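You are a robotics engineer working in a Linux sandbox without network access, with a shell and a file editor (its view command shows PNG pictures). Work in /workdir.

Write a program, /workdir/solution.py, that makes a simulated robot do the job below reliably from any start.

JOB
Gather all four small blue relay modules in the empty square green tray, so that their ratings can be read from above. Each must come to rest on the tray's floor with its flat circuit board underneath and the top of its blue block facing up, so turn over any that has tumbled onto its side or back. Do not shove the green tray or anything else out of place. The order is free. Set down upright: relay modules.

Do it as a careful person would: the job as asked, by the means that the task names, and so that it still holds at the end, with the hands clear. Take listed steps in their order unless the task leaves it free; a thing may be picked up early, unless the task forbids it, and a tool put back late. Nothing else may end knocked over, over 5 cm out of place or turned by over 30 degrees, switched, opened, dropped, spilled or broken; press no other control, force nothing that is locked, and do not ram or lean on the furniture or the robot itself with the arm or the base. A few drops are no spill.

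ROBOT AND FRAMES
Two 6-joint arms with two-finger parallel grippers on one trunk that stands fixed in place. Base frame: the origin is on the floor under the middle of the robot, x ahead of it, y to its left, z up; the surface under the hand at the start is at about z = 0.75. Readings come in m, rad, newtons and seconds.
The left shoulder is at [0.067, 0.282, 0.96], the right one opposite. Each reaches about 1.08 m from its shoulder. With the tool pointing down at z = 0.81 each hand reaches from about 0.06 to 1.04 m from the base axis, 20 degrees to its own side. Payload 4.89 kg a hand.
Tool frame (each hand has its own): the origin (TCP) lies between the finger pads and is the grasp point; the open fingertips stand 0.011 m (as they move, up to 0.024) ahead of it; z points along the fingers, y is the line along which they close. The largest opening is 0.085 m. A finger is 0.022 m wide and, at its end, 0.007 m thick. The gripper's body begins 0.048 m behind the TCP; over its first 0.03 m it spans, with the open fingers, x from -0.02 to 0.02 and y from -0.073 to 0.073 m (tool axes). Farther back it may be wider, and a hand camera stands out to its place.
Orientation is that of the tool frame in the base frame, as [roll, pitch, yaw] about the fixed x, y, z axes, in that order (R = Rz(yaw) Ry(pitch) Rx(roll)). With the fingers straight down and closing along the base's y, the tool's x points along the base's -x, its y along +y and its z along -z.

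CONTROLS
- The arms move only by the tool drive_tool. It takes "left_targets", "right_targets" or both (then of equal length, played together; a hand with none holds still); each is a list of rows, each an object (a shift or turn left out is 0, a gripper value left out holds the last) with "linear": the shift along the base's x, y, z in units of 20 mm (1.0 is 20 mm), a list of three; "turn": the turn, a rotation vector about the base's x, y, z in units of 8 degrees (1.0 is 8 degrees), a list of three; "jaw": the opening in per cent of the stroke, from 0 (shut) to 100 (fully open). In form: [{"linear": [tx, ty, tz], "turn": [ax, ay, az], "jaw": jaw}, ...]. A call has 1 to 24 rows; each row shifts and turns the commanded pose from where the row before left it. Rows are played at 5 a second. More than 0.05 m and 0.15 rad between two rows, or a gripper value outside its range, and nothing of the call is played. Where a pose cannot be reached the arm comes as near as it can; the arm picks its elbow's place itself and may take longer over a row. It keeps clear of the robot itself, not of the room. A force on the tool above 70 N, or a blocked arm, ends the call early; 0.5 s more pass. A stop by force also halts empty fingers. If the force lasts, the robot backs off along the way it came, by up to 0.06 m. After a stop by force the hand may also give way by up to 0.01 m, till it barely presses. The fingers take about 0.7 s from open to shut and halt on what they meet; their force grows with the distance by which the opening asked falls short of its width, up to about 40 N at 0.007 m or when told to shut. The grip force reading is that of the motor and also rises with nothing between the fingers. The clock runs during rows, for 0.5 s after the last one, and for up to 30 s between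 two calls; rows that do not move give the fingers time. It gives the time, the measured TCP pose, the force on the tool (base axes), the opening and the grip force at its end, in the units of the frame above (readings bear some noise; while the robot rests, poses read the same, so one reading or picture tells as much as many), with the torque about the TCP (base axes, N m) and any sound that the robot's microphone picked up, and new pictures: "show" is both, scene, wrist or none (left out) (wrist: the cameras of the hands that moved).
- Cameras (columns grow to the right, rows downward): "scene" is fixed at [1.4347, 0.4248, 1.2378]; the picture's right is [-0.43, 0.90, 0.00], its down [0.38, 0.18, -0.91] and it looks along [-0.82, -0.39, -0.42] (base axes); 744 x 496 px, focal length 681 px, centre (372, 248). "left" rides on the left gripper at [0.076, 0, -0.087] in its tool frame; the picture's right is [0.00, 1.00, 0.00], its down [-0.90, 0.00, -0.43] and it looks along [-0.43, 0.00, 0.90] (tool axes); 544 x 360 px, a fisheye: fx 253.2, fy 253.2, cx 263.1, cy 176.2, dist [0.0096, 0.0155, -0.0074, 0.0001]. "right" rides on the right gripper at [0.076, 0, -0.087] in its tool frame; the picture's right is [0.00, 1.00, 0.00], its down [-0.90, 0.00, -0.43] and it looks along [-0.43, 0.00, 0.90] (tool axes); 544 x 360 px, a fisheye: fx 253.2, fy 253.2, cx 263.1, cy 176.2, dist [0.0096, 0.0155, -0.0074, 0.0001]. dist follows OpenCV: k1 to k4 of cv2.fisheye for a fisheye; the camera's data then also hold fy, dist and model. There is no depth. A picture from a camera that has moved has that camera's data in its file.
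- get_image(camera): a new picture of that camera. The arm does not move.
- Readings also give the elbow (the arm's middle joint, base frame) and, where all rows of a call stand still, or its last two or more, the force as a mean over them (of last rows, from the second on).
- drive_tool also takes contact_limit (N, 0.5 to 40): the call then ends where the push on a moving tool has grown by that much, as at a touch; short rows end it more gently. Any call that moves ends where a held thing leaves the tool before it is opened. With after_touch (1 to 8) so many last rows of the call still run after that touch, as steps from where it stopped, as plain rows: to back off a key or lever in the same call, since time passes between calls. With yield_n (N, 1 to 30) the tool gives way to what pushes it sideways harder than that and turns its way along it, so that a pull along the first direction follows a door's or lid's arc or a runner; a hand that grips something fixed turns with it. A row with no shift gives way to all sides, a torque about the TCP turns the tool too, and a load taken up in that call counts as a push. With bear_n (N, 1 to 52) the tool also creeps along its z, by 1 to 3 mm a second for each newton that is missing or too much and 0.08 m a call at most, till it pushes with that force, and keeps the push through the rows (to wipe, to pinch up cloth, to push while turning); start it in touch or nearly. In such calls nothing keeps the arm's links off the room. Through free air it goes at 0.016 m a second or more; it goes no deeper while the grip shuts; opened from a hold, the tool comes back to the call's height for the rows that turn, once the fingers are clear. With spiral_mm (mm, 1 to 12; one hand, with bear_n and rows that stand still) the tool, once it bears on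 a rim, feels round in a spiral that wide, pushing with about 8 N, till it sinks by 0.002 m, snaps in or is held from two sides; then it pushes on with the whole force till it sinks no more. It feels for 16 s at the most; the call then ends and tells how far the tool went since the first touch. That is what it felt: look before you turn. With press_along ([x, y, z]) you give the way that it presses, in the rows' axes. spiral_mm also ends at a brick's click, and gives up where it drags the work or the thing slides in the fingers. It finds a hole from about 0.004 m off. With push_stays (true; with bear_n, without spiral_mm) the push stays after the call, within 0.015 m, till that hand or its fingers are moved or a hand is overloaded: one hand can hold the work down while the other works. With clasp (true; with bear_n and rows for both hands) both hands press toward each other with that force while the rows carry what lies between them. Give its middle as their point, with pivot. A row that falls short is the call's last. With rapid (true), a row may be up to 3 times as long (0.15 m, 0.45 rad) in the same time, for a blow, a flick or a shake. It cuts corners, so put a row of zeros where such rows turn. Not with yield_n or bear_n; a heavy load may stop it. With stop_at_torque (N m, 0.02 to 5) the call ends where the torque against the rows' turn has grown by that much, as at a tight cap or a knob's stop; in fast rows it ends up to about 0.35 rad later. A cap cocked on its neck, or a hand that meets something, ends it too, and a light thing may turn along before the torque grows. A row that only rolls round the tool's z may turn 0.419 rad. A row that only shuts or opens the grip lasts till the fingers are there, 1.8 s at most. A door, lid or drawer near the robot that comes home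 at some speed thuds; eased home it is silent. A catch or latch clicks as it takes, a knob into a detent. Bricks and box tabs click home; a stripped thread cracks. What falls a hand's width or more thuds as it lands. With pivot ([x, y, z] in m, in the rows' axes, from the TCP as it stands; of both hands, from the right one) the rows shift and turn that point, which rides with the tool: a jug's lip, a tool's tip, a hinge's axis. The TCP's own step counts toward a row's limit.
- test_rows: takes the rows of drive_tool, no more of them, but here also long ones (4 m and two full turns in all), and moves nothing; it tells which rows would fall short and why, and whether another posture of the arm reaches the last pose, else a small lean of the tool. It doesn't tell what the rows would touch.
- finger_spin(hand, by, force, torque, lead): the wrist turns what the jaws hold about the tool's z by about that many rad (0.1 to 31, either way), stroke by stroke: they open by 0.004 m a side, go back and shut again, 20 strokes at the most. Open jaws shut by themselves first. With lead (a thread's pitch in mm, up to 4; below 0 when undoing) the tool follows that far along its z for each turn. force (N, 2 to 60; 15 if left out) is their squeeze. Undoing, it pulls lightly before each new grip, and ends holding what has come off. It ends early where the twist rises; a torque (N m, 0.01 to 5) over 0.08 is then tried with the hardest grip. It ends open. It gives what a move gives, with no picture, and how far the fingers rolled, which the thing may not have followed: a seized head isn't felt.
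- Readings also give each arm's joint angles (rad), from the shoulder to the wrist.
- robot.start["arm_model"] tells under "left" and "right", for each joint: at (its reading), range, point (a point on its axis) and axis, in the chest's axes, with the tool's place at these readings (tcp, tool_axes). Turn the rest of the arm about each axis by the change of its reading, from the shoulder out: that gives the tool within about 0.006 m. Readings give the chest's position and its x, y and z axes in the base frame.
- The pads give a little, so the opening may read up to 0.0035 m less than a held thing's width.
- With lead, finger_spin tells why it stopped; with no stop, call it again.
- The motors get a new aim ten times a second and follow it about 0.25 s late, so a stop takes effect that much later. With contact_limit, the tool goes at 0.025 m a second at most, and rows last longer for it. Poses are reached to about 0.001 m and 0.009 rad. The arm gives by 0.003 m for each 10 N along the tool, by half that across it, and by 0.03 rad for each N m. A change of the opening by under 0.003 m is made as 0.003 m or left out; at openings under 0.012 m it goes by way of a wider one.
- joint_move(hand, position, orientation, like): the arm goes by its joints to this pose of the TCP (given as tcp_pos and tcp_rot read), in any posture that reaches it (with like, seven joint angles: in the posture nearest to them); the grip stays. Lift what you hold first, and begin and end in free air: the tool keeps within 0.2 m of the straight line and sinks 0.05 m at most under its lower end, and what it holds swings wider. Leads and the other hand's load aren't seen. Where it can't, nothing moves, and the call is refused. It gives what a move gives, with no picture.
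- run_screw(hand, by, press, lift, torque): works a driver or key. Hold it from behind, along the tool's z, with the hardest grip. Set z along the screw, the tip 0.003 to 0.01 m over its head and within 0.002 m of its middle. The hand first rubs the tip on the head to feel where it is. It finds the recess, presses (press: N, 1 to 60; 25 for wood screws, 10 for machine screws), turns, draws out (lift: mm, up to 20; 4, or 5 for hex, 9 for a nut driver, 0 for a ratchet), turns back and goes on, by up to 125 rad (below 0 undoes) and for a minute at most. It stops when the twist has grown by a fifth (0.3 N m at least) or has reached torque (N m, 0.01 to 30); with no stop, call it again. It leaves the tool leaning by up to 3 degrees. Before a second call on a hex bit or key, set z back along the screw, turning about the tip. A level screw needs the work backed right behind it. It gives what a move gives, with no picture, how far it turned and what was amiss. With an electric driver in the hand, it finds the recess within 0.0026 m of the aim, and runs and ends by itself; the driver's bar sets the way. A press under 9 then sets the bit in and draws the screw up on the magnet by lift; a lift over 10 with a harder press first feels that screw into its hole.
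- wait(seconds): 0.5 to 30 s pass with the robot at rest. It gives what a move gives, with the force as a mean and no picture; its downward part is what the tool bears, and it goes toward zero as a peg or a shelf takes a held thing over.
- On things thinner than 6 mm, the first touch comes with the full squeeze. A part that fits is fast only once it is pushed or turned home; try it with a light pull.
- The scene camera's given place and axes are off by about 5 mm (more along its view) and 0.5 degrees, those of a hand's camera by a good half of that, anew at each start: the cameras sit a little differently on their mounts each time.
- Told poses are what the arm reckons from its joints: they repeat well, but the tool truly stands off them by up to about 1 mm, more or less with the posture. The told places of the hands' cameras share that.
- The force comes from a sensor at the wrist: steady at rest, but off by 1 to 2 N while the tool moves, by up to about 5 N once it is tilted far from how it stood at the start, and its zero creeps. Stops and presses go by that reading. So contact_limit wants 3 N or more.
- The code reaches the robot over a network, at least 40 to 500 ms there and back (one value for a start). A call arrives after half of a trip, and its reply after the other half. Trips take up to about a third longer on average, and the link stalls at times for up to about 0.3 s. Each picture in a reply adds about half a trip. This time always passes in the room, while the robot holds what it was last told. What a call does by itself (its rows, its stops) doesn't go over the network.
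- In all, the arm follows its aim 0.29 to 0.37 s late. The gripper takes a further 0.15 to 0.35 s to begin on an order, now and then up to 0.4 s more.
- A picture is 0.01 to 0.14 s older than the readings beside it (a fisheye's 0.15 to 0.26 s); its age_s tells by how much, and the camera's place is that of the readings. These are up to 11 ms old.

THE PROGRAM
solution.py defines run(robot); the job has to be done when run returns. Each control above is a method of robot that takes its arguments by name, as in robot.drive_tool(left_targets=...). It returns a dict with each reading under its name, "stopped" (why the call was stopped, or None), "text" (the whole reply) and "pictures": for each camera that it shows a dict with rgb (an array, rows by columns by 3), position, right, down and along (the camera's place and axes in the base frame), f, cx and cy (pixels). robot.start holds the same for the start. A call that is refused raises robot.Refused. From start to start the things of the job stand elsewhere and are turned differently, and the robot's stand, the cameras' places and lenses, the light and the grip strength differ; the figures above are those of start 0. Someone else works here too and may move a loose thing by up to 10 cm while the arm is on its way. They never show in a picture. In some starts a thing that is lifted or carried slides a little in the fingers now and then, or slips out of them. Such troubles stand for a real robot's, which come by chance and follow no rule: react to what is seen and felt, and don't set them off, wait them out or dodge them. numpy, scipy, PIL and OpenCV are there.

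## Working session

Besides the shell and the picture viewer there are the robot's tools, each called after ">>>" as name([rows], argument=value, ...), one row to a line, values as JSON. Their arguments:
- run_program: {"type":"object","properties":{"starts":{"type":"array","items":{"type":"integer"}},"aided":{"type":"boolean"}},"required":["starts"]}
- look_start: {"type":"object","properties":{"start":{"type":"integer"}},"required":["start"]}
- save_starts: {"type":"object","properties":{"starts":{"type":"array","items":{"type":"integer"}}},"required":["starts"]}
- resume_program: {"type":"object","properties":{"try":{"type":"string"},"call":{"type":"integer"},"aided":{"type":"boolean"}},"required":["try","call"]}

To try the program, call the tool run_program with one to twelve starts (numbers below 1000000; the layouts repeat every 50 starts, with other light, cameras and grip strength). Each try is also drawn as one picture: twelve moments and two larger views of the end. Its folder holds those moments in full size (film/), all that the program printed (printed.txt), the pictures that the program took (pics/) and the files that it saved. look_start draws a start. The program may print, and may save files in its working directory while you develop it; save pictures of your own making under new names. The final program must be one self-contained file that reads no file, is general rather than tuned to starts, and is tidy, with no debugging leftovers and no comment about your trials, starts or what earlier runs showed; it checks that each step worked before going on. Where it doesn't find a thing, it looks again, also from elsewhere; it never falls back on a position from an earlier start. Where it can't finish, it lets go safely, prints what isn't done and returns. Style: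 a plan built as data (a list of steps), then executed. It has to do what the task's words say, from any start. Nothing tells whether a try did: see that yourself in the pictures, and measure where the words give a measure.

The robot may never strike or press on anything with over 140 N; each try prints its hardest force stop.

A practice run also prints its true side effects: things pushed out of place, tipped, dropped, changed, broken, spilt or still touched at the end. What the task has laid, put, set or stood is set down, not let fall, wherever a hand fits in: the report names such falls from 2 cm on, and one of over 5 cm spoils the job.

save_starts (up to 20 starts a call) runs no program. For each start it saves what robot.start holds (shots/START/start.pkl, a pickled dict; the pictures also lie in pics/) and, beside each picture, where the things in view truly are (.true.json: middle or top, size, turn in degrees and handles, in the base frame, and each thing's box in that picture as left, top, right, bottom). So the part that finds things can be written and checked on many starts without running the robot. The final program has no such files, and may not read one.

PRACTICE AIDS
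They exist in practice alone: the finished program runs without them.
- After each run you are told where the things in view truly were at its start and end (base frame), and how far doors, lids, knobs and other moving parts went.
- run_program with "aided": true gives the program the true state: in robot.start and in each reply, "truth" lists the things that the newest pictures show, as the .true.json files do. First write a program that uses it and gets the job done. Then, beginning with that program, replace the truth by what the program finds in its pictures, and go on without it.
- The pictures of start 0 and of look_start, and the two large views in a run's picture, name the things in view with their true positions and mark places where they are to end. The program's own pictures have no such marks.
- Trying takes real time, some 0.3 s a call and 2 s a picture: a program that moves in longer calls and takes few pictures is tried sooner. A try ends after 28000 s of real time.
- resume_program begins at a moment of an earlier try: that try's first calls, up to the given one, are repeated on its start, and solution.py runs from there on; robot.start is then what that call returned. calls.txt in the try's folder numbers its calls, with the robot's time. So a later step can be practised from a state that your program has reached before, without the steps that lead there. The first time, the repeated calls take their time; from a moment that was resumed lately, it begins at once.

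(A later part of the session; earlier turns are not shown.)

```bash
cd /workdir; cat src/a_*.py src/b_*.py src/c_*.py
```

```text
"""Gather the four relay modules upright in the green tray.

The hand cameras survey the bench: box models fitted to the pictures give the poses of the tray
and the modules, and stereo matching gives a height map of everything else. Each move of a module
is planned as a list of steps against that map and the arms' reach, executed, and checked by
looking again. A tumbled module is turned on a free patch of the table, a quarter turn at a time.
"""
import copy
import itertools
from collections import namedtuple
from dataclasses import dataclass
from functools import lru_cache

import cv2
import numpy as np
from scipy import fft
from scipy.spatial import cKDTree
from scipy.spatial.transform import Rotation

# ---------------------------------------------------------------------------- poses and shapes

MM = 0.001
TABLE = 0.75
HANDS = ("left", "right")
X, Y, Z = np.eye(3)
POINTING_DOWN = np.diag([-1.0, 1.0, -1.0])


def turn(axis, angle=1.0):
    return cv2.Rodrigues(np.asarray(axis, float) * angle)[0]


def turn_between(start, end):
    return Rotation.from_matrix(end @ start.T).as_rotvec()


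def norm(v):
    return np.linalg.norm(v, axis=-1)


def unit(v):
    return v / (norm(v)[..., None] + 1e-12)


@dataclass(eq=False)
class Pose:
    """A frame: its origin p and its axes, the columns of R."""
    p: np.ndarray
    R: np.ndarray

    def __matmul__(self, other):
        return Pose(self.p + self.R @ other.p, self.R @ other.R)

    def __call__(self, points):
        return points @ self.R.T + self.p

    def inverse(self):
        return Pose(-self.R.T @ self.p, self.R.T)

    def shifted(self, shift):
        return Pose(self.p + shift, self.R)

    def nudged(self, twist):
        return Pose(self.p + twist[:3], turn(twist[3:]) @ self.R)

    def near(self, other, metres, degrees):
        return (norm(self.p - other.p) < metres
                and norm(turn_between(self.R, other.R)) < np.radians(degrees))


def box(x, y, z):
    """The eight corners of a box whose spans are given in millimetres."""
    return np.array(list(itertools.product(sorted(x), sorted(y), sorted(z)))) * MM


def surface_points(boxes, spacing):
    points = []
    for corners in boxes:
        edges = corners[[4, 2, 1]] - corners[0]
        shares = np.array(list(itertools.product(*[np.linspace(0, 1, int(n) + 2) for n in norm(edges) / spacing])))
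        points.append(corners[0] + shares[(shares % 1 == 0).any(axis=1)] @ edges)
    return np.vstack(points)


FACES = np.array([[0, 1, 3, 2], [4, 6, 7, 5], [0, 4, 5, 1], [2, 3, 7, 6], [0, 2, 6, 4], [1, 5, 7, 3]])

# A module's frame: x across, y from the terminal to the pin header, z from the board to the label.
BOARD = box((-8.5, 8.5), (-19.5, 19.5), (-7.7, -6.3))
TERMINAL = box((-7.4, 7.4), (-17.9, -10.6), (-6.3, 2.2))
BLOCK = box((-7.5, 7.5), (-6.4, 12.4), (-6.3, 8.3))
HEADER = box((-5.6, 2.6), (15.4, 17.9), (-6.3, -4.0))
SOLDER_PINS = box((-8.5, 8.5), (-19.5, 19.5), (-8.7, -7.7))
MODULE = np.array([BOARD, TERMINAL, BLOCK, HEADER])
MODULE_CORNERS = np.vstack([*MODULE, SOLDER_PINS])

# The tray's frame lies in the middle of its underside.
TRAY = np.array([box((-50, 50), (-50, 50), (0, 20))])
TRAY_WALLS = np.array([box((47, 50), (-50, 50), (0, 20)) @ turn(Z, k * np.pi / 2) for k in range(4)])
TRAY_FLOOR, TRAY_INSIDE = 2 * MM, 47 * MM


def fingertip(opening):
    """How far the fingertips stand ahead of the TCP; they swing forward as they close."""
    return np.sqrt(0.0571 ** 2 - (opening / 2 - 0.0049) ** 2) - 0.0328


def link(half_width, start, end, radius):
    """A flat link of the gripper between two joints (y, z), in millimetres."""
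    dy, dz = np.subtract(end, start)
    shape = box((-half_width, half_width), (-radius, np.hypot(dy, dz) + radius), (-radius, radius))
    return Pose(np.r_[0, start] * MM, turn(X, np.arctan2(dz, dy)))(shape)


def pad_boxes(opening):
    """The outermost part of both fingers, in the tool frame."""
    w, t = opening / 2 / MM, fingertip(opening) / MM
    return np.array([shape for s in (-1, 1) for shape in (
        box((-11, 11), (s * w, s * (w + 7)), (t - 38, t)),
        box((-8, 8), (s * (w + 7), s * (w + 13)), (t - 45, t - 5)))])


def finger_boxes(opening):
    """Both fingers with their links, and the palm, in the tool frame."""
    w, t = opening / 2 / MM, fingertip(opening) / MM
    knuckle_y, knuckle_z = np.interp(w, (0, 25, 43), (55, 62, 65)), np.interp(w, (0, 43), (-63, -87))
    boxes = [*pad_boxes(opening), box((-20, 20), (-40, 40), (-100, -64))]
    for s in (-1, 1):
        boxes += [link(19.5, (s * (w + 8), t - 45), (s * 13, -77), 5.5),
                  link(13.5, (s * (w + 8), t - 45), (s * (w + 25), t - 53), 5.5),
                  link(13.5, (s * (w + 25), t - 53), (s * knuckle_y, knuckle_z), 5.5)]
    return boxes


HAND_FITTINGS = [box((62, 94), (-13, 13), (-114, -80)), box((36, 70), (-6, 6), (-118, -98)),
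                 box((-58, -30), (-18, 18), (-118, -75))]


# ---------------------------------------------------------------------------- pictures

@lru_cache(maxsize=None)
def pixel_rays(shape, lens):
    """The unit ray of every pixel of a fisheye picture, in the camera's axes."""
    fx, fy, cx, cy, *k = lens
    rows, columns = np.indices(shape)
    flat = np.dstack([(columns - cx) / fx, (rows - cy) / fy])
    angles = np.linspace(0, 1.5, 600)
    angle = np.interp(norm(flat), angles * np.polyval([*k[::-1], 1], angles ** 2), angles)
    return np.dstack([unit(flat) * np.sin(angle)[..., None], np.cos(angle)]).astype(np.float32)


def grown(mask, pixels):
    return cv2.dilate(mask.astype(np.uint8), disc(pixels)) > 0


def disc(radius):
    offsets = np.arange(-int(radius), int(radius) + 1)
    return (np.hypot(offsets[:, None], offsets) <= radius + 0.3).astype(np.uint8)


def blurred(image, sigma):
    return cv2.GaussianBlur(np.asarray(image, np.float32), (0, 0), sigma)


def ramp(value, low, high):
    return np.clip((value - low) / (high - low), 0, 1)


def blueness(rgb):
    """Like the other tints: 0 for grey, 1 or more for the colour, and below 0 for its opposites."""
    r, g, b = np.moveaxis(rgb, -1, 0)
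    b = b + 25 * ramp(b, 243, 251) * ramp(b - r, 3, 12)  # a clipped channel is brighter than it reads
    return np.minimum(b - r, 3 * (b - g) + 15) / 40


def greenness(rgb):
    r, g, b = np.moveaxis(rgb, -1, 0)
    return np.minimum(g - r, 2 * (g - b)) / (6 + 0.12 * g)


class View:
    """A picture from a hand camera, with the state of that hand."""

    def __init__(self, picture, hand, tool, opening):
        self.hand, self.tool, self.opening = hand, tool, opening
        self.rgb = np.asarray(picture["rgb"], np.uint8)
        self.glare = blurred(self.rgb, 0.6)[..., 1:].min(axis=2) > 240  # too bright to show a colour
        self.lens = (picture["f"], picture["fy"], picture["cx"], picture["cy"], *picture["dist"])
        self.rays = pixel_rays(self.rgb.shape[:2], self.lens)
        axes = np.column_stack([picture[name] for name in ("right", "down", "along")])
        self.told = Pose(np.array(picture["position"], float), axes)
        self.mount(np.zeros(3))

    def mount(self, offset, load=()):
        """Correct the camera's place by an offset in tool axes, and mask out the hand and its load."""
        self.camera = self.told.shifted(self.tool.R @ offset)
        hand = self.silhouette([self.tool(corners) for corners in [*finger_boxes(self.opening), *load]])
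        self.visible = ~grown(hand | (self.rays[..., 2] < np.cos(1.02)), 2)

    def silhouette(self, boxes):
        mask = np.zeros(self.rays.shape[:2], np.uint8)
        for corners in boxes:
            outline = cv2.convexHull((self.project(corners) * 16).round().astype(np.int32))
            cv2.fillConvexPoly(mask, outline, 1, shift=4)
        return mask > 0

    def project(self, points):
        fx, fy, cx, cy, *k = self.lens
        local = (points - self.camera.p) @ self.camera.R
        angle = np.minimum(np.arctan2(norm(local[..., :2]), local[..., 2]), 1.5)
        radius = angle * np.polyval([*k[::-1], 1], angle ** 2)
        return unit(local[..., :2]) * radius[..., None] * (fx, fy) + (cx, cy)

    def sample(self, image, grid):
        """The image's values where a two-dimensional grid of points shows in this view."""
        return cv2.remap(image.astype(np.float32), self.project(grid).astype(np.float32), None, cv2.INTER_LINEAR)

    def share_seen(self, points):
        return float(self.sample(self.visible, points.reshape(1, -1, 3)).mean())

    def on_plane(self, column, row, height):
        ray = self.camera.R @ self.rays[int(round(row)), int(round(column))]
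        return self.camera.p + ray * (height - self.camera.p[2]) / min(ray[2], -1e-3)


# ---------------------------------------------------------------------------- fitting box models

def face_cover(boxes, rays, softness):
    """How much of each ray's pixel each face covers; the boxes are given from the camera's place."""
    faces = boxes[:, FACES]
    middles = faces.mean(axis=2)
    outward = unit(middles - boxes.mean(axis=1, keepdims=True))
    facing = (outward * middles).sum(axis=-1) < 0
    sides = unit(np.cross(faces, np.roll(faces, -1, axis=2)))
    sides *= np.sign((sides * middles[:, :, None]).sum(axis=-1))[..., None] / softness
    edge = np.tanh(sides[facing].astype(np.float32) @ rays.T)
    cover = np.zeros((*facing.shape, len(rays)), np.float32)
    cover[facing] = np.maximum(edge[:, 0] + edge[:, 2], 0) * np.maximum(edge[:, 1] + edge[:, 3], 0) / 4
    # A box hides another if it lies wholly beyond one of that one's visible faces.
    beyond = np.einsum("afk,bck->abfc", outward, boxes) - (outward * middles).sum(axis=-1)[:, None, :, None]
    hidden_by = ((beyond.min(axis=-1) > -1e-5) & facing[:, None]).any(axis=-1)
    open_share = 1 - np.minimum(cover.sum(axis=1), 1)
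    for index, in_front in enumerate(hidden_by):
        cover[index] *= open_share[in_front].prod(axis=0)
    return cover.reshape(-1, len(rays)).T


class Patch:
    """The part of a view around a thing of one colour, and how it would look without that thing."""

    TINT_WEIGHT = 60.0

    def __init__(self, view, centre, radius, tint_of, ignore=(), outline_only=False):
        self.view = view
        reach = radius * view.lens[0] / norm(centre - view.camera.p) * 1.2 + 8
        size = view.rgb.shape[1::-1]
        self.corner = np.clip(view.project(centre) - reach, 0, np.subtract(size, 8)).astype(int)
        end = np.clip(view.project(centre) + reach, self.corner + 8, size).astype(int)
        window = self.window = np.s_[self.corner[1]:end[1], self.corner[0]:end[0]]
        rgb = view.rgb[window].astype(np.float32)
        self.rays = view.rays[window] @ view.camera.R.T.astype(np.float32)
        self.usable = view.visible[window] & ~grown(self.silhouette(ignore), 1)
        tint = tint_of(blurred(rgb, 0.6))
        plain = (~grown(blurred(tint, 0.8) > 0.4, 2) & view.visible[window]).astype(np.float32)[..., None]
        weighted = np.dstack([rgb * plain, plain])
        spread = weighted + sum(w * blurred(weighted, s) for s, w in ((1.5, 1e-2), (5, 1e-4), (15, 1e-6)))
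        background = spread[..., :3] / (spread[..., 3:] + 1e-15)
        ambient = np.minimum(tint_of(background), 0.5)
        self.tint = ramp((tint - ambient) / (1 - ambient), 0.3, 0.7) * (1 - plain[..., 0])
        self.likely = np.maximum(self.tint, 0.45 * view.glare[window])
        if outline_only:
            rgb = background = np.zeros_like(rgb)
        self.background = np.dstack([background, np.zeros_like(tint)])
        self.seen = np.dstack([rgb, self.TINT_WEIGHT * self.likely])

    def silhouette(self, boxes):
        return self.view.silhouette(boxes)[self.window]

    def redrawn(self, grid):
        """At a grid of points, from -1 to 1: whether the thing shows there, and whether it is light or dark."""
        brightness = self.seen[..., :3].mean(axis=2) + 5
        usual = np.average(np.log(brightness), weights=self.tint * self.usable + 1e-9)
        layers = np.dstack([2 * self.likely - 1, np.tanh(3 * (np.log(brightness) - usual)) * self.tint])
        return cv2.remap((layers * self.usable[..., None]).astype(np.float32),
                         (self.view.project(grid) - self.corner).astype(np.float32), None, cv2.INTER_LINEAR)

    def pixels_around(self, boxes, margin):
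        inside = self.silhouette(boxes)
        chosen = grown(inside, margin) & self.usable
        return self.rays[chosen], self.seen[chosen] - self.background[chosen], self.background[chosen]


def robust(residual):
    return np.sqrt((residual ** 2).sum(axis=-1) + 15.0 ** 2)


def fit_boxes(patches, boxes_in, spreads, rounds=8):
    """Find the parameters with which a box model looks most like the patches.

    boxes_in(parameters, view) gives the model's boxes, and spreads tells how far each parameter may
    plausibly lie from zero. Returns the parameters and how much of the pictures the model explains.
    """
    spreads = np.asarray(spreads, float)
    count, probe = len(spreads), 0.003
    state, gain, pixels = np.zeros(count), 0.0, []
    for number in range(rounds + 1):
        if number % 4 == 0:
            pixels = [patch.pixels_around(boxes_in(state * spreads, patch.view), 5) for patch in patches]
        curvature, slope, gain = 30 * np.eye(count), -30 * state, 0.0
        for patch, (rays, wanted, background) in zip(patches, pixels):
            if len(rays) < 20:
                continue
            view = patch.view
            softness = (2.0 if number < rounds // 3 else 1.1) / view.lens[0]
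            probes = np.vstack([state, state + probe * np.eye(count)]) if number < rounds else [state]
            covers = [face_cover(boxes_in(s * spreads, view) - view.camera.p, rays, softness) for s in probes]
            cover = covers[0]
            front = wanted + cover.sum(axis=1, keepdims=True) * background
            mean = front.sum(axis=0) / (cover.sum() + 1)
            colours = np.linalg.solve(cover.T @ cover + 0.5 * np.eye(cover.shape[1]), cover.T @ front + 0.5 * mean)
            colours = np.clip(colours, 0, 255).astype(np.float32)
            colours[:, 3] = Patch.TINT_WEIGHT
            drawn = [c @ colours - c.sum(axis=1, keepdims=True) * background for c in covers]
            residual = wanted - drawn[0]
            gain += float((robust(wanted[:, 3:]) - robust(residual)).sum())
            if number < rounds:
                weight = robust(residual)[:, None] ** -0.5
                jacobian = np.array([((d - drawn[0]) * weight).ravel() for d in drawn[1:]]) / probe
                curvature += jacobian @ jacobian.T
                slope += jacobian @ (residual * weight).ravel()
        if number < rounds:
            step = 1.3 * np.linalg.solve(curvature + 0.002 * np.diag(np.diag(curvature)), slope)
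            state += step / max(1.0, np.abs(step).max() / 0.7)
    return state * spreads, gain


def fit_pose(patches, shape, pose, freedoms, rounds=8):
    """Refine a pose along the given twists, each scaled to its plausible error."""
    amounts, gain = fit_boxes(patches, lambda a, _: pose.nudged(a @ freedoms)(shape), np.ones(len(freedoms)), rounds)
    return pose.nudged(amounts @ freedoms), gain


ANY_WAY = np.diag([4 * MM, 4 * MM, 4 * MM, 0.2, 0.2, 0.2])
LEVEL = ANY_WAY[[0, 1, 2, 5]]
SLIDING = ANY_WAY[[0, 1, 5]]


def darkness(rgb):
    return 2.5 * (0.95 - rgb[..., 0] / (np.percentile(rgb[..., 0], 85) + 1))


def mount_offset(views):
    """How far a hand's camera sits off its told place, from the far corners of its open, dark pads."""
    view = copy.copy(views[0])
    view.rgb = np.sort([v.rgb for v in views], axis=0)[int(0.85 * len(views))]
    view.visible = np.ones_like(view.visible)
    pads = pad_boxes(view.opening)[::2] + (0.8 * MM, 0, MM)  # as their rounded outline shows
    fingers = view.tool
    for _ in range(4):
        patches = [Patch(view, fingers(corner), 5 * MM, darkness) for corner in (pads[0, 3], pads[1, 1])]
        fingers, _ = fit_pose(patches, pads, fingers, ANY_WAY[:3], rounds=12)
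    offset = view.tool.R.T @ (view.tool.p - fingers.p)
    return offset if norm(offset) < 15 * MM else np.zeros(3)
```

```bash
cd /workdir; cat src/d_*.py src/e_*.py
```

```text
# ---------------------------------------------------------------------------- stereo

MAP_CORNER, MAP_SIZE = np.array([0.0, -0.8]), (1400, 1600)  # one cell is a millimetre


def plane_grid(low, high, cell, height):
    xs, ys = np.meshgrid(np.arange(low[0], high[0], cell), np.arange(low[1], high[1], cell))
    return np.dstack([xs, ys, np.full_like(xs, height)])


class TopView:
    """A view redrawn on the table's plane, ready for stereo matching."""

    CELL = 1.6 * MM

    def __init__(self, view):
        self.eye = view.camera.p
        self.height = self.eye[2] - TABLE
        middle = view.on_plane(view.lens[2], view.lens[3], TABLE)[:2]
        self.corner = middle - 1.1 * self.height
        grid = plane_grid(self.corner, middle + 1.1 * self.height, self.CELL, TABLE)
        valid = (view.sample(view.visible, grid) > 0.99).astype(np.float32)
        shade = np.log(view.sample(blurred(view.rgb, 0.6), grid) + 25) * valid[..., None]
        local_mean = blurred(shade, 2.5) / (blurred(valid, 2.5)[..., None] + 1e-6)
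        self.detail = (shade - local_mean) * valid[..., None]
        levels = np.clip((blurred(shade, 0.6) - 3.2) * 100, 0, 255).astype(np.uint8)
        self.valid = ~grown(valid == 0, 3)
        contrast = cv2.morphologyEx(levels, cv2.MORPH_GRADIENT, disc(1)).max(axis=2)
        outshone = contrast < 0.35 * cv2.dilate(contrast, disc(7))  # these would take on their neighbour's height
        self.edges = (cv2.Canny(levels, 12, 24, L2gradient=True) > 0) & self.valid & ~outshone
        self.places = grid[self.edges, :2]

    def warp_from(self, other, rise):
        """The other top view as it would show here if everything stood that far above the table."""
        mine, theirs = 1 - rise / self.height, 1 - rise / other.height
        origin = other.eye[:2] + (self.eye[:2] + (self.corner - self.eye[:2]) * mine - other.eye[:2]) / theirs
        matrix = np.c_[mine / theirs * np.eye(2), (origin - other.corner) / self.CELL]
        return cv2.warpAffine(other.detail, matrix, self.edges.shape[::-1],
                              flags=cv2.INTER_LINEAR | cv2.WARP_INVERSE_MAP)

    def edge_points(self, others):
        """This view's edges as points in space, without those that lie on the room's floor."""
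        def window_sum(image):
            return cv2.GaussianBlur(cv2.transform(image, np.ones((1, 3))), (9, 9), 2.0)[self.edges]

        rises = np.r_[-TABLE + np.array([-0.06, 0, 0.06]), self.height * (1 - 1 / np.arange(0.92, 2.6, 0.022))]
        energy = window_sum(self.detail ** 2)
        matches = np.empty((len(rises), len(others), len(energy)), np.float32)
        for (i, rise), (j, other) in itertools.product(enumerate(rises), enumerate(others)):
            warped = self.warp_from(other, rise)
            matches[i, j] = 2 * window_sum(warped * self.detail) / (window_sum(warped ** 2) + energy)
        scores = np.sort(matches, axis=1)[:, -2:].mean(axis=1)
        peak, best = scores.argmax(axis=0), scores.max(axis=0)
        away = np.abs(np.arange(len(rises))[:, None] - peak)
        rival = np.where(away > 5, scores, -1).max(axis=0)
        weights = np.exp(20 * (scores - best)) * (away <= 2)
        rise = rises @ weights / weights.sum(axis=0)
        sure = (best > 0.7) & (1 - rival > 1.4 * (1 - best) + 0.02)
        points = np.c_[self.eye[:2] + (self.places - self.eye[:2]) * (1 - rise / self.height)[:, None], TABLE + rise]
        return points[sure & (rise > 0.003)]


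def stereo_points(tops):
    """Points on the edges of the things that stand on the table, as far as two views agree on them."""
    clouds = [top.edge_points(sorted(tops, key=lambda other: norm(other.eye - top.eye))[1:5]) for top in tops]
    points = np.vstack(clouds)
    support = sum(np.isfinite(cKDTree(cloud).query(points, distance_upper_bound=3 * MM)[0]) for cloud in clouds)
    points = points[(support >= 2) & (points[:, 2] > TABLE + 6 * MM)]
    return points[cKDTree(points).query_ball_point(points, 6 * MM, return_length=True) >= 10]


def bare_table(tops):
    """A mask of the map where the table's faint grain, and nothing else, shows alike in the views."""
    sums = 0
    for top in tops:
        grain = top.detail.mean(axis=2)
        faint = top.valid & ~grown(abs(grain) > 0.08, 5)
        layers = np.dstack([grain, grain ** 2, np.ones_like(grain)]) * faint[..., None]
        placing = np.c_[top.CELL * np.eye(2), top.corner - MAP_CORNER] / MM
        sums = sums + cv2.warpAffine(layers, placing, MAP_SIZE)
    total, squares, count = np.moveaxis(sums, -1, 0)
    return (blurred(total ** 2 - squares, 12) > 0.3 * blurred((count - 1) * squares, 12)) & (count > 2.5)


# ---------------------------------------------------------------------------- finding things

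# How a module can lie on a flat surface: upright, on either side, on its back, on either end.
RESTS = [turn(axis, np.radians(angle)) for axis, angle in
         ((Y, 0), (Y, 94), (Y, -94), (Y, 180), (X, 93), (X, -115))]
ALL_WAYS = Rotation.from_quat([np.insert(parts, k, 1) for k in range(4) for parts in
                               itertools.product(np.tan(np.radians([-36, -18, 0, 18, 36])), repeat=3)]).as_matrix()
SURE_MATCH, GOOD_MATCH, FAIR_MATCH, POOR_MATCH = 0.88, 0.74, 0.62, 0.5
SPOT_HEIGHTS = TABLE + np.arange(9, 150, 3) * MM


def relay_blueness(rgb):
    """The sky blue of a relay's block, as against the navy and violet of handles and cases."""
    r, g, b = np.moveaxis(rgb, -1, 0)
    return blueness(rgb) * ramp((g - r) / np.maximum(b - r, 1), 0.15, 0.3)


def underside(pose):
    return pose(MODULE_CORNERS)[:, 2].min()


def standing(R, place, surface):
    """The pose of a module that rests on a surface at the given height."""
    return Pose(np.r_[place[:2], surface - (MODULE_CORNERS @ R[2]).min()], R)


def tilt(R):
    return np.degrees(np.arccos(np.clip(R[2, 2], -1, 1)))


def within(pose, shape, margin, points):
    """Whether each point lies in the bounding box of a shape, grown by a margin."""
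    local = pose.inverse()(points)
    return ((local > shape.min(axis=(0, 1)) - margin) & (local < shape.max(axis=(0, 1)) + margin)).all(axis=-1)


def over_tray(tray, point):
    return tray is not None and within(tray, TRAY, 10 * MM, np.r_[point[:2], TABLE])


def boxes_of(poses):
    return [corners for pose in poses for corners in pose(MODULE)]


def match_of(patches, boxes):
    """From 0 to 1: how fully the colour fills the model's outline without spilling over it."""
    filled, total = 0.0, 40.0
    for patch in patches:
        inside = patch.silhouette(boxes)
        core = ~grown(~inside, 1) & patch.usable
        reach = 2 + 5 * MM * patch.view.lens[0] / norm(boxes[0][0] - patch.view.camera.p)
        around = grown(inside, reach) & ~grown(inside, 1) & patch.usable
        filled += patch.likely[core].sum()
        total += core.sum() + patch.tint[around].sum()
    return filled / total


def module_patches(views, centre, others, tray):
    """Patches around a module, without the other modules and the walls of the tray that stand before it."""
    patches = [Patch(view, centre, 40 * MM, blueness, boxes_of(others)) for view in views]
    for patch, wall in itertools.product(patches, tray(TRAY_WALLS) if tray else ()):
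        if np.prod(([patch.view.camera.p, centre] - wall[0]) @ (wall[4] - wall[0])) < 0:
            patch.usable &= ~(patch.silhouette([wall]) & (patch.tint < 0.5))
    return patches


def module_match(patches, pose):
    """The match of a module's outline, marked down where the blue in it is dull."""
    r, _, b, _ = np.vstack([patch.seen[patch.silhouette(pose(MODULE)) & patch.usable] for patch in patches]).T
    return match_of(patches, pose(MODULE)) * np.interp(np.percentile(np.r_[0, b - r], 80), (48, 66), (0.7, 1))


def spread_views(views, points, count):
    """A few near views that show the points from directions as different as can be."""
    centre = points.reshape(-1, 3).mean(axis=0)
    views, chosen = [view for view in views if view.share_seen(points) > 0.7], []

    def merit(view):
        way = view.camera.p - centre
        apart = min([norm(unit(way) - unit(other.camera.p - centre)) for other in chosen], default=1)
        return min(apart, 0.6) / norm(way) ** 2

    while views and len(chosen) < count:
        chosen.append(max(views, key=merit))
        views.remove(chosen[-1])
    return chosen


def coloured_spots(views, tint_of, size, heights, ignore=()):
    """Points that look coloured, in blobs of about that size, from most views; with those views."""
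    blobs, lines = [], []
    for view in views:
        pixels = size * view.lens[0] / (view.camera.p[2] - TABLE)
        tint = ramp(tint_of(blurred(view.rgb, 0.6)), 0.45, 0.95)
        blob = blurred(tint * (view.visible & ~view.silhouette(ignore)), 0.25 * pixels)
        peaks = (blob > 0.45) & (blob >= cv2.dilate(blob, np.ones((9, 9))))
        blobs.append(blob)
        lines += [[view.on_plane(*middle, height) for height in heights]
                  for middle in cv2.connectedComponentsWithStats(peaks.astype(np.uint8))[3][1:]]
    if not lines:
        return []
    lines = np.array(lines)
    colour = np.array([view.sample(blob, lines) for view, blob in zip(views, blobs)])
    weight = np.array([view.sample(view.visible, lines) * unit(view.camera.p - lines)[..., 2] ** 4 for view in views])
    support = (colour * weight).sum(axis=0) / (weight.sum(axis=0) + 0.4 * weight.max(axis=0) + 0.05)
    spots = []
    for line in np.argsort(-support.max(axis=1)):
        level = support[line].argmax()
        point = lines[line, level]
        on_map = (abs((point[:2] - MAP_CORNER) / MM / MAP_SIZE - 0.5) < 0.5).all()
        if on_map and support[line, level] > 0.3 and all(norm(point - other) > size for other, _ in spots):
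            spots.append((point, [view for view, c in zip(views, colour[:, line, level]) if c > 0.4]))
    return spots


def templates(boxes, ways, cell):
    """How boxes show on a level plane, seen along each way: their outline, and their light top and dark sides."""
    images = np.zeros((len(ways), 64, 64, 2), np.float32)
    faces = boxes[:, FACES]
    outward = unit(faces.mean(axis=2) - boxes.mean(axis=1, keepdims=True))
    light = ramp(outward[..., 2], 0.2, 0.9) * ramp(faces[..., 2].max(axis=2), -6 * MM, 0) - 0.5
    for image, way in zip(images, ways):
        outlines = ((faces[..., :2] - faces[..., 2:] * way[:2] / way[2]) / cell + 32) * 16
        for index in np.argsort(-boxes.mean(axis=1) @ way):
            for face in np.flatnonzero(outward[index] @ way < 0):
                cv2.fillConvexPoly(image, outlines[index, face].astype(np.int32), (1, light[index, face]), shift=4)
    return images


def rough_poses(patches, shape, centre, orientations):
    """For each orientation, the score and pose near the centre where its templates fit best; the best first."""
    cell, ways = norm(shape).max() / 16, [centre - patch.view.camera.p for patch in patches]
    grids = [plane_grid(centre - 32 * cell, centre + 31.5 * cell, cell, centre[2] + rise * MM) for rise in (-4, 0, 4)]
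    maps = fft.rfft2([[patch.redrawn(grid) for patch in patches] for grid in grids], axes=(2, 3))
    found = []
    for R in orientations:
        wanted = fft.rfft2(templates(shape @ R.T, ways, cell), axes=(1, 2)).conj()
        scores = fft.fftshift(fft.irfft2(np.einsum("lvrck,vrck->lrc", maps, wanted)), axes=(1, 2))[:, 19:46, 19:46]
        level, row, column = np.unravel_index(scores.argmax(), scores.shape)
        found.append((scores.max(), Pose(grids[level][row + 19, column + 19], R)))
    return sorted(found, key=lambda item: -item[0])


def distinct(ranked, metres, degrees, count):
    """The first few of the ranked pairs of a number and a pose, leaving out those like an earlier one."""
    kept = []
    for item in ranked:
        if len(kept) < count and not any(item[1].near(other, metres, degrees) for _, other in kept):
            kept.append(item)
    return kept


def module_at(views, centre, others, tray):
    """The pose of the module near a point, whichever way it lies, and how well it matches."""
    def best_fits(poses, freedoms, rounds):
        return sorted((fit_pose(patches, MODULE, pose, freedoms, rounds) for pose in poses), key=lambda fit: -fit[1])

    patches = module_patches(spread_views(views, centre + BLOCK, 4), centre, others, tray)
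    if len(patches) < 2:
        return None, 0.0
    guesses = []
    for rest in RESTS:
        headings = [turn(Z, k * np.pi / 12) @ rest for k in range(24)]
        guesses += distinct(rough_poses(patches, MODULE, centre, headings), 1, 60, 2)
    bar = 0.75 * max(score for score, _ in guesses)
    if bar < 50:
        return None, 0.0
    starts = [pose for pose, _ in best_fits([pose for score, pose in guesses if score >= bar], LEVEL, 7)[:3]]
    flat, flat_gain = fit_pose(patches, MODULE, starts[0], LEVEL)
    if module_match(patches, flat) < SURE_MATCH or underside(flat) > TABLE + 4 * MM:
        starts += [pose for _, pose in distinct(rough_poses(patches, MODULE, flat.p, ALL_WAYS), 1, 45, 5)]
    leaning, leaning_gain = best_fits(starts, ANY_WAY, 12)[0]
    pose = leaning if leaning_gain > flat_gain + 0.03 * abs(flat_gain) and not leaning.near(flat, 1, 8) else flat
    match, height = module_match(patches, pose), underside(pose) - TABLE - TRAY_FLOOR * over_tray(tray, pose.p)
    if pose is flat and height < 1.5 * MM:
        pose, _ = fit_pose(patches, MODULE, pose.shifted(-height * Z), SLIDING, rounds=5)
    if tilt(pose.R) < 10:  # most modules stand upright, so that pose needs less proof
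        match *= 1.07
    return pose, match if height > -8 * MM else 0.0


def find_modules(views, known, wanted, tray, decoys, hints=()):
    """The poses and matches of up to so many modules other than the known ones, sought first at the hints.

    Where good matches are too few, fair ones are taken too, unless they lie at a known decoy.
    """
    def places():
        yield from ((hint, views) for hint in hints)
        count = None
        while count != len(found):  # a module may show as a spot of its own only once its neighbour is known
            count = len(found)
            yield from coloured_spots(views, relay_blueness, 17 * MM, SPOT_HEIGHTS, boxes_of([*known, *found]))[:20]

    def try_at(point, showing):
        pose, match = module_at(showing, point, [*known, *found], tray)
        least = (POOR_MATCH if over_tray(tray, point) else
                 GOOD_MATCH if any(norm(point - decoy) < 0.025 for decoy in decoys) else FAIR_MATCH)
        if match > least and all(norm(pose.p - other.p) > 11 * MM for other in [*known, *found]):
            found[pose] = match
        else:
            empty.append(point)

    found, empty = {}, []
    for place, showing in places():
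        if sum(match > GOOD_MATCH for match in found.values()) >= wanted or len(found) > wanted + 3:
            break
        taken = any(within(pose, MODULE, 2 * MM, place) for pose in [*known, *found])
        if not taken and all(norm(place - point) > 5 * MM for point in empty):
            try_at(place, showing)
    for first in sorted(found, key=found.get):  # fit those again whose neighbours weren't yet known
        if found[first] < SURE_MATCH and sum(norm(first.p - pose.p) < 0.05 for pose in found) > 1:
            del found[first]
            try_at(first.p, views)
    return dict(sorted(found.items(), key=lambda item: -item[1])[:wanted])


def track(patches, shape, pose):
    """Refine the pose of a thing that should lie about there; also tells how well it matches."""
    pose, _ = fit_pose(patches, shape, pose, SLIDING, rounds=16)
    return pose, match_of(patches, pose(shape))


def tray_patches(views, centre, radius=0.085):
    """Patches around the tray, without the modules in it."""
    patches = [Patch(view, centre, radius, greenness, outline_only=True) for view in views]
    for patch in patches:
        patch.usable &= ~grown(blueness(blurred(patch.view.rgb[patch.window], 1)) > 0.5, 2)
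    return patches


def find_tray(views):
    for point, showing in coloured_spots(views, greenness, 80 * MM, [TABLE + 10 * MM])[:5]:
        centre = point - 10 * MM * Z
        showing = spread_views(showing, centre + TRAY, 4)
        if showing:
            headings = [turn(Z, k * np.pi / 36) for k in range(18)]
            _, pose = rough_poses(tray_patches(showing, centre, 0.12), TRAY, centre, headings)[0]
            pose = Pose(np.r_[pose.p[:2], TABLE], pose.R)
            pose, match = track(tray_patches(showing, pose.p), TRAY, pose)
            if match > GOOD_MATCH:
                return pose
    return None
```

```bash
cd /workdir; cat src/f_*.py src/g_*.py
```

```text
# ---------------------------------------------------------------------------- arms

SHOULDERS = {"left": np.array([0.06, 0.42, 0.96]), "right": np.array([0.06, -0.42, 0.96])}
UPPER_ARM, FOREARM, WRIST_OFFSET, WRIST_LINK, TOOL_LENGTH = 0.425, 0.392, 0.134, 0.1, 0.242
WIDE_OPEN = 0.085


class Setback(Exception):
    """A step didn't work out, so the rest of its plan is void."""


class Posture:
    """How an arm stands with its TCP at a point and its fingers along a direction."""

    def __init__(self, hand, point, along):
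        self.shoulder, self.point, self.along = SHOULDERS[hand], point, along
        wrist = point - TOOL_LENGTH * along
        way, offset = wrist - self.shoulder, -np.sign(self.shoulder[1]) * WRIST_OFFSET
        heading = np.arctan2(way[1], way[0]) - np.arcsin(offset / max(norm(way[:2]), WRIST_OFFSET))
        self.hinge = np.array([-np.sin(heading), np.cos(heading), 0])
        self.inward = unit(np.cross(self.hinge, along))
        self.wrist_joints = np.cumsum([wrist, WRIST_LINK * self.inward, -offset * self.hinge], axis=0)
        self.stretch = norm(self.wrist_joints[-1] - self.shoulder)

    def reaches(self):
        return 0.2 < self.stretch < UPPER_ARM + FOREARM - 6 * MM

    def elbow(self):
        cosine = (UPPER_ARM ** 2 + self.stretch ** 2 - FOREARM ** 2) / (2 * UPPER_ARM * self.stretch)
        raised = turn(self.hinge, -np.arccos(min(cosine, 1)))
        return self.shoulder + UPPER_ARM * raised @ unit(self.wrist_joints[-1] - self.shoulder)

    def roll(self, R):
        """The angle of the last joint, which can't turn past half a turn either way."""
        return np.arctan2(np.cross(self.inward, R[:, 0]) @ self.along, self.inward @ R[:, 0])

    def tool(self, roll):
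        x = turn(self.along, roll) @ self.inward
        return Pose(self.point, np.column_stack([x, np.cross(self.along, x), self.along]))


def posture_at(hand, tool):
    return Posture(hand, tool.p, tool.R[:, 2])


def line(hand, start, end, step=0.04):
    """Poses along a straight line; the hand turns the way round that its last joint allows."""
    ends = np.array([np.r_[tool.p, tool.R[:, 2], posture_at(hand, tool).roll(tool.R)] for tool in (start, end)])
    for count in range(int(norm(end.p - start.p) / step) + 1, 200):
        poses = [Posture(hand, state[:3], unit(state[3:6])).tool(state[6]) for state in np.linspace(*ends, count + 1)]
        if all(one.near(other, 0.05, 8) for one, other in zip(poses, poses[1:])):
            return poses[1:]
    raise Setback(f"the {hand} wrist can't turn that way")


class Arms:
    """Drives the arms along lists of poses and keeps their latest readings."""

    def __init__(self, robot):
        self.robot, self.reply = robot, robot.start
        self.aims = {hand: self.tool(hand) for hand in HANDS}

    def tool(self, hand):
        return Pose(np.array(self.reply[f"{hand}_tcp_pos"], float),
                    Rotation.from_euler("xyz", self.reply[f"{hand}_tcp_rot"]).as_matrix())

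    def opening(self, hand):
        return float(np.clip(self.reply[f"{hand}_gripper_width"], 0, WIDE_OPEN))

    def call(self, **arguments):
        try:
            self.reply = self.robot.drive_tool(**arguments)
        except self.robot.Refused as refusal:
            raise Setback(f"a move was refused: {refusal}") from refusal

    def follow(self, paths, **options):
        """Lead each hand through its poses. Returns why it was stopped on the way, if it was."""
        length = max(len(path) for path in paths.values())
        for first in range(0, length, 24):
            targets, ends = {}, {}
            for hand, path in paths.items():
                poses = [self.aims[hand], *(path + path[-1:] * length)[first:min(first + 24, length)]]
                ends[hand] = poses[-1]
                targets[f"{hand}_targets"] = [{"linear": ((after.p - before.p) / 0.02).tolist(),
                                               "turn": (np.degrees(turn_between(before.R, after.R)) / 8).tolist()}
                                              for before, after in zip(poses, poses[1:])]
            self.call(**targets, **options)
            for hand, end in ends.items():
                # Rows add to the robot's own aim, which is told nowhere: keep the copy near the readings.
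                tool = self.tool(hand)
                lag = np.r_[end.p - tool.p, turn_between(tool.R, end.R)]
                arrived = not self.reply["stopped"] and tool.near(end, 5 * MM, 3)
                self.aims[hand] = tool.nudged(0.6 * lag) if arrived else tool
            if self.reply["stopped"]:
                break
        return self.reply["stopped"]

    def set_jaw(self, hand, opening):
        self.call(**{f"{hand}_targets": [{"jaw": float(np.clip(100 * opening / WIDE_OPEN, 0, 100))}]})

    def look(self, *hands):
        """A view from each of these hands, once the arms have come to rest."""
        self.reply = self.robot.wait(seconds=0.5)
        return [View(self.robot.get_image(camera=hand)["pictures"][hand], hand, self.tool(hand), self.opening(hand))
                for hand in hands]


# ---------------------------------------------------------------------------- keeping clear

MODULE_POINTS = surface_points([SOLDER_PINS, TERMINAL, BLOCK], 5 * MM)
SHUT_TIPS = surface_points([box((-11, 11), (-7, 7), (0, 1))], 3 * MM) + fingertip(0) * Z
WRIST_UNDERSIDE = 0.045 * np.array([-Z] + [turn(Z, k * np.pi / 5) @ turn(Y, dip) @ X
                                           for dip in (0, 0.5, 1.0) for k in range(10)])


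@lru_cache(maxsize=None)
def hand_points(opening_mm):
    """Points on either pad and on the rest of the hand, in the tool frame."""
    boxes = finger_boxes(opening_mm * MM)
    return (surface_points(boxes[:2], 4 * MM), surface_points(boxes[2:4], 4 * MM),
            surface_points(boxes[4:] + HAND_FITTINGS, 13 * MM))


def swept_points(width, opening):
    """Points in the room that the pads cross as they close, in the tool frame."""
    spans = np.outer((-1, 1), np.arange(width, opening, 4 * MM) / 2).ravel()
    depths = fingertip(width) - np.array([2, 10, 18]) * MM
    return np.reshape(list(itertools.product((-8 * MM, 0, 8 * MM), spans, depths)), (-1, 3))


def arm_points(hand, tool, opening):
    """Points on either pad, on the rest of the hand, and on the wrist and forearm."""
    posture = posture_at(hand, tool)
    joints = [tool(-0.135 * Z), *posture.wrist_joints, (posture.wrist_joints[-1] + posture.elbow()) / 2]
    middles = np.vstack([np.linspace(a, b + 0.15 * (b - a), 4) for a, b in zip(joints, joints[1:])])
    return [*map(tool, hand_points(round(opening / MM))), (middles[:, None] + WRIST_UNDERSIDE).reshape(-1, 3)]


class HeightMap:
    """The heights of the obstacles, as they are and grown sideways and upward in steps."""

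    STEP, MARGIN = 2 * MM, 20 * MM

    def __init__(self, points, boxes):
        heights = np.zeros(MAP_SIZE[::-1], np.uint8)
        for corners in sorted(boxes, key=lambda corners: corners[:, 2].max()):
            outline = ((corners[:, :2] - MAP_CORNER) / MM).round().astype(np.int32)
            cv2.fillConvexPoly(heights, cv2.convexHull(outline), (corners[:, 2].max() - TABLE) / MM)
        np.maximum.at(heights, self.cells(points), np.clip((points[:, 2] - TABLE) / MM, 0, 230).astype(np.uint8))
        levels = [heights]
        for _ in range(round(self.MARGIN / self.STEP)):
            wider = cv2.dilate(levels[-1], disc(self.STEP / MM))
            levels.append(wider + (wider > 0) * np.uint8(self.STEP / MM))
        self.levels = np.dstack(levels)
        self.skyline = cv2.dilate(levels[-1], np.ones((35, 35), np.uint8))

    @staticmethod
    def cells(points):
        cells = np.clip(((points[..., :2] - MAP_CORNER) / MM + 0.5).astype(int), 0, np.subtract(MAP_SIZE, 1))
        return cells[..., 1], cells[..., 0]

    def is_free(self, points):
        return (self.levels[self.cells(points)][:, 0] < np.maximum((points[:, 2] - TABLE) / MM, 1)).all()

    def crowding(self, points, wanted):
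        """A cost for coming nearer to an obstacle than wanted."""
        clear = self.levels[self.cells(points)] < np.maximum((points[:, 2:] - TABLE) / MM, 1)
        gap, hits = clear.all(axis=0).sum() * self.STEP, (~clear[:, 0]).sum()
        return 4 * max(1 - gap / wanted, 0) ** 2 + 4 * np.log1p(hits)

    def rise_to_clear(self, points):
        """How far the points have to go up to keep a wide berth from the table and all on it."""
        tops = TABLE + np.maximum(self.skyline[self.cells(points)] * MM, self.MARGIN)
        return (tops - points[:, 2]).max()


# ---------------------------------------------------------------------------- choosing a move

Grip = namedtuple("Grip", "cost tool width opening")  # the tool's pose is in the module's frame
Goal = namedtuple("Goal", "cost pose")
Move = namedtuple("Move", "cost hand module grip goal")

RELEASE_GAP = 6 * MM
HEADINGS = [turn(Z, k * np.pi / 8) for k in range(16)]
MAX_LEAN = np.radians(68)
SLOTS = np.array([[x, y, 0] for x in (-18, 18) for y in (-22.2, 22.2)]) * MM
SOLID_PARTS = np.array([BOARD, TERMINAL, BLOCK])


def floor_cost(gap):
    """A cost for bringing the pads within that gap of the surface under a module."""
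    return np.maximum(1 - gap / (6 * MM), 0) ** 2 * 0.6 + np.maximum(1 - gap / MM, 0)


def pad_reach(width, up):
    """How far the closed pads reach below the TCP; up is given in the tool's axes."""
    return -(pad_boxes(width) @ up).min()


def grips_along(axis, R, ups):
    """The grips of a tool turned by R, which closes along one of the module's axes."""
    sides, depths = np.arange(-15, 16, 1.5) * MM, np.arange(-12, 12, 0.5) * MM
    sides += BLOCK.mean(axis=0) @ R[:, 0]
    spans = np.sort(SOLID_PARTS[:, [0, 7], axis])

    def covered(slack, lift=np.zeros(3)):
        """The area of each part that a pad covers, for each place of its tip."""
        areas = []
        for low, high in SOLID_PARTS[:, [0, 7]]:
            shares = np.insert(np.indices((12, 12)).reshape(2, -1).T + 0.5, axis, 0, axis=1) / 12
            x, _, z = ((low + shares * (high - low) - lift) @ R).T
            count = (abs(x - sides[:, None]) < 11 * MM + slack).astype(float) @ (z[:, None] < depths + slack)
            areas.append(count / len(x) * np.delete(high - low, axis).prod())
        return np.dstack(areas)

    surely, maybe = covered(-1.5 * MM), covered(2 * MM) > 0
    passed = sum(covered(2 * MM, height * MM * up) for up in ups for height in (0, 8, 16)) > 0
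    best = {}
    for (i, j), parts in ((ij, maybe[ij]) for ij in zip(*np.nonzero(surely.any(axis=2)))):
        ends = spans[parts, 0].min(), spans[parts, 1].max()
        area = min(surely[i, j, abs(spans[:, k] - ends[k]) < 0.5 * MM].sum() for k in (0, 1))
        if area == 0:
            continue
        width, middle = ends[1] - ends[0], np.mean(ends)
        tool = Pose(R @ [sides[i], 0, depths[j] - fingertip(width)] + middle * R[:, 1], R)
        gaps = [tool.p @ up - pad_reach(width, up @ R) - (MODULE_CORNERS @ up).min() for up in ups]
        shallow = max(1 - np.sqrt(surely[i, j] @ (1, 0.4, 1)) / (13 * MM), 0)
        cost = 24 * shallow ** 2 + 2 * np.exp(-np.sqrt(area) / (3 * MM)) + sum(map(floor_cost, gaps))
        grip = Grip(cost, tool, width, 2 * abs(spans[passed[i, j]] - middle).max() + RELEASE_GAP)
        if gaps[0] > MM and cost < best.get((i // 2, ends), (10,))[0]:
            best[i // 2, ends] = grip
    return list(best.values())


def grip_families(ups, leans=(0, 5, -5, 10, -10, 15, -15, 22, -22, 30, -30, 40, -40)):
    """Lists of like grips for a module whose up direction, in its own frame, is one now and another later."""
    for axis, closing in enumerate(np.eye(3)):
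        if abs(ups @ closing).max() > 0.65:
            continue
        down = -unit(ups.sum(axis=0) * (1 - closing))
        for lean in np.radians(leans):
            along = turn(closing, lean) @ down
            if (ups @ -along).min() < np.cos(MAX_LEAN - 0.1):
                continue
            tight = grips_along(axis, np.column_stack([np.cross(closing, along), closing, along]), ups)
            grips = [grip._replace(cost=grip.cost + extra, opening=grip.opening + wider * MM)
                     for grip in tight for extra, wider in ((0.9, 1), (0, 9))]
            yield grips
            yield [grip._replace(tool=grip.tool @ Pose(np.zeros(3), turn(Z, np.pi))) for grip in grips]


def pose_cost(heights, hand, tool, opening, blocked):
    """What speaks against having a hand there: what it comes near or has met before, its lean and stretch."""
    posture, lean = posture_at(hand, tool), np.arccos(min(-tool.R[2, 2], 1))
    above = posture_at(hand, tool.shifted(0.1 * Z))
    roll = abs(posture.roll(tool.R))
    if lean > MAX_LEAN or roll > 2.9 or not (posture.reaches() and above.reaches()):
        return np.inf
    groups = arm_points(hand, tool, opening)
    lowest = min(points[:, 2].min() for points in groups[2:]) - TABLE
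    crowding = [heights.crowding(points, wanted * MM) for points, wanted in zip(groups, (6, 6, 18, 22))]
    return (sum(max(cost, 3 * cost - 8) for cost in crowding)
            + (4 * max(1 - lowest / (18 * MM), 0)) ** 2 + 2 * sum(tool.near(other, 12 * MM, 20) for other in blocked)
            + lean ** 2 + 0.05 * roll + 0.5 * above.stretch + ramp(above.stretch, 0.78, 0.82))


def best_goal(heights, hand, held, opening, goals, blocked, bound=np.inf):
    """The cheapest goal, with its whole cost, for a module held like that; None if none is under the bound."""
    best, grip = None, held.inverse()
    for goal in goals:
        if goal.cost < bound:
            tool = goal.pose @ grip
            gap = tool.p[2] - pad_reach(opening, tool.R[2]) - underside(goal.pose)
            cost = goal.cost + floor_cost(gap) + pose_cost(heights, hand, tool, opening, blocked)
            if cost < bound:
                best, bound = Goal(cost, goal.pose), cost
    return best


def best_picks(heights, module, families, blocked, bound):
    """For each hand and family of grips, the cheapest way under the bound to pick a module up; the best first."""
    picks = []
    for grips, hand in itertools.product(families, HANDS):
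        pick = Move(bound, hand, module, None, None)
        for grip in sorted(grips, key=lambda grip: grip.cost):
            tool = module @ grip.tool
            if grip.cost < pick.cost and heights.is_free(tool(swept_points(grip.width, grip.opening))):
                cost = grip.cost + pose_cost(heights, hand, tool, grip.opening, blocked)
                pick = pick._replace(cost=cost, grip=grip) if cost < pick.cost else pick
        picks += [pick] if pick.grip else []
    return sorted(picks, key=lambda pick: pick.cost)


def best_move(heights, module, goals, blocked):
    """The cheapest way to take a module to one of the goals, if there is one."""
    best, bound, rests = None, np.inf, {}
    for goal in sorted(goals, key=lambda goal: goal.cost):
        rests.setdefault(tuple(goal.pose.R[2].round(3)), []).append(goal)
    for up, goals in rests.items():
        if goals[0].cost >= bound:
            break
        families = grip_families(np.array([module.R[2], up]))
        for pick in best_picks(heights, module, families, blocked, bound - goals[0].cost):
            goal = best_goal(heights, pick.hand, pick.grip.tool.inverse(), pick.grip.width + RELEASE_GAP,
                             goals, blocked, bound - pick.cost)
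            if goal:
                bound = pick.cost + goal.cost
                best = pick._replace(cost=bound, goal=goal.pose)
    return best


def presses_on(heights, module):
    """Grips of no width: ways to set the shut fingertips on a module's top, best well clear of all else."""
    points, middle = module(MODULE_POINTS), module(BLOCK).mean(axis=0)[:2]
    top = np.r_[middle, points[norm(points[:, :2] - middle) < 12 * MM, 2].max()]
    asides = [np.zeros(3)] + [distance * MM * R @ X for distance in (3, 6, 9) for R in HEADINGS]
    for aside, R in itertools.product(asides, HEADINGS):
        tool = Pose(top + aside + fingertip(0) * Z, R @ POINTING_DOWN)
        cost = (norm(aside) / (7 * MM)) ** 2 + 3 * heights.crowding(tool(SHUT_TIPS), 10 * MM)
        yield Grip(cost, module.inverse() @ tool, 0, 0)


def best_slide(heights, module, goals, blocked):
    """The cheapest way to drag a hemmed-in module to where it is easy to grip, with the cost of the move from there."""
    core = module(MODULE_POINTS * (0.65, 0.85, 0.65))
    from_above = list(grip_families(module.R[[2, 2]], leans=[0]))
    best, bound = None, 25.0
    presses = best_picks(heights, module, [list(presses_on(heights, module))], blocked, 12)
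    for press, R in itertools.product(presses[:1], HEADINGS):
        for shift in np.outer((8, 16, 24), R @ X) * MM:
            if not heights.is_free(core + shift):
                break
            end = module.shifted(shift)
            cost = 1 + press.cost + 50 * norm(shift) + pose_cost(heights, press.hand, end @ press.grip.tool, 0, [])
            for pick in best_picks(heights, end, from_above, [], bound - cost)[:1]:
                best, bound = press._replace(cost=cost, goal=end), cost + pick.cost
    onward = best and best_move(heights, best.goal, goals, blocked)
    return onward and best._replace(cost=best.cost + onward.cost)


def way_out(heights, hand, tool, held, opening):
    """The short lift, straight or slanted, that takes a gripped module best away from what it could catch on."""
    points = (tool @ held)(MODULE_POINTS)

    def cost(aside):
        shifts = [share * (aside + up) for share in (0.3, 0.65, 1)]
        return (np.mean([pose_cost(heights, hand, tool.shifted(shift), opening, []) for shift in shifts])
                + heights.crowding(points + aside + up / 2, 16 * MM) + 10 * norm(aside))

    up, ahead = 14 * MM * Z, 16 * MM * unit(tool.R[:, 1] * (1, 1, 0))
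    return up + min([np.zeros(3)] + [turn(Z, k * np.pi / 2) @ ahead for k in range(4)], key=cost)


def spaced_out(goals, distance, count):
    """The cheapest goals that differ from each other."""
    return distinct(sorted(goals, key=lambda goal: goal.cost), distance, 20, count)


def tray_goals(heights, tray):
    """Places in the tray: its free slots, and at a higher cost wherever else a module fits in."""
    goals, nudges = [], np.arange(-12, 21, 2) * MM
    for slot, dx, dy, quarter in itertools.product(SLOTS, nudges, nudges, (0, 1)):
        pose = tray @ standing(turn(Z, quarter * np.pi / 2), slot - np.sign(slot) * (dx, dy, 0), TRAY_FLOOR)
        crowding = heights.crowding(pose(MODULE_POINTS), 6 * MM)
        if crowding < 2:
            off_slot = np.hypot(dx, dy) / MM + 15 * quarter
            goals.append(Goal(crowding + np.interp(off_slot, (0, 2, 6, 40), (0, 1, 8, 10)), pose))
    return [Goal(cost, pose.nudged(np.r_[0, 0, 0, angle * Z]))
            for cost, pose in spaced_out(goals, 1.5 * MM, 8) + spaced_out(goals, 8 * MM, 10) for angle in (0, np.pi)]


def work_left(R):
    """A cost for the moves that a module lying like that on the table still needs."""
    return 7 + 12 * round(tilt(R) / 90)


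def table_goals(heights, bare, near):
    """Roomy places on the bare table near the given points, for every way but on end."""
    free = bare & (heights.levels[..., 2] == 0)
    room = cv2.distanceTransform(free.astype(np.uint8), cv2.DIST_L2, 5)[::15, ::15] * MM
    spots = []
    for row, column in np.argwhere(room > 25 * MM):
        place = np.r_[MAP_CORNER + 15 * MM * np.array([column, row]), TABLE]
        cost = 3 * max(1 - room[row, column] / 0.06, 0) + sum(3 * norm(place - point) for point in near)
        spots.append(Goal(cost, Pose(place, np.eye(3))))
    return [Goal(cost + work_left(rest), standing(turn(Z, k * np.pi / 6) @ rest, spot.p, TABLE))
            for cost, spot in spaced_out(spots, 0.05, 5) for rest in RESTS[:4] for k in range(12)]
```

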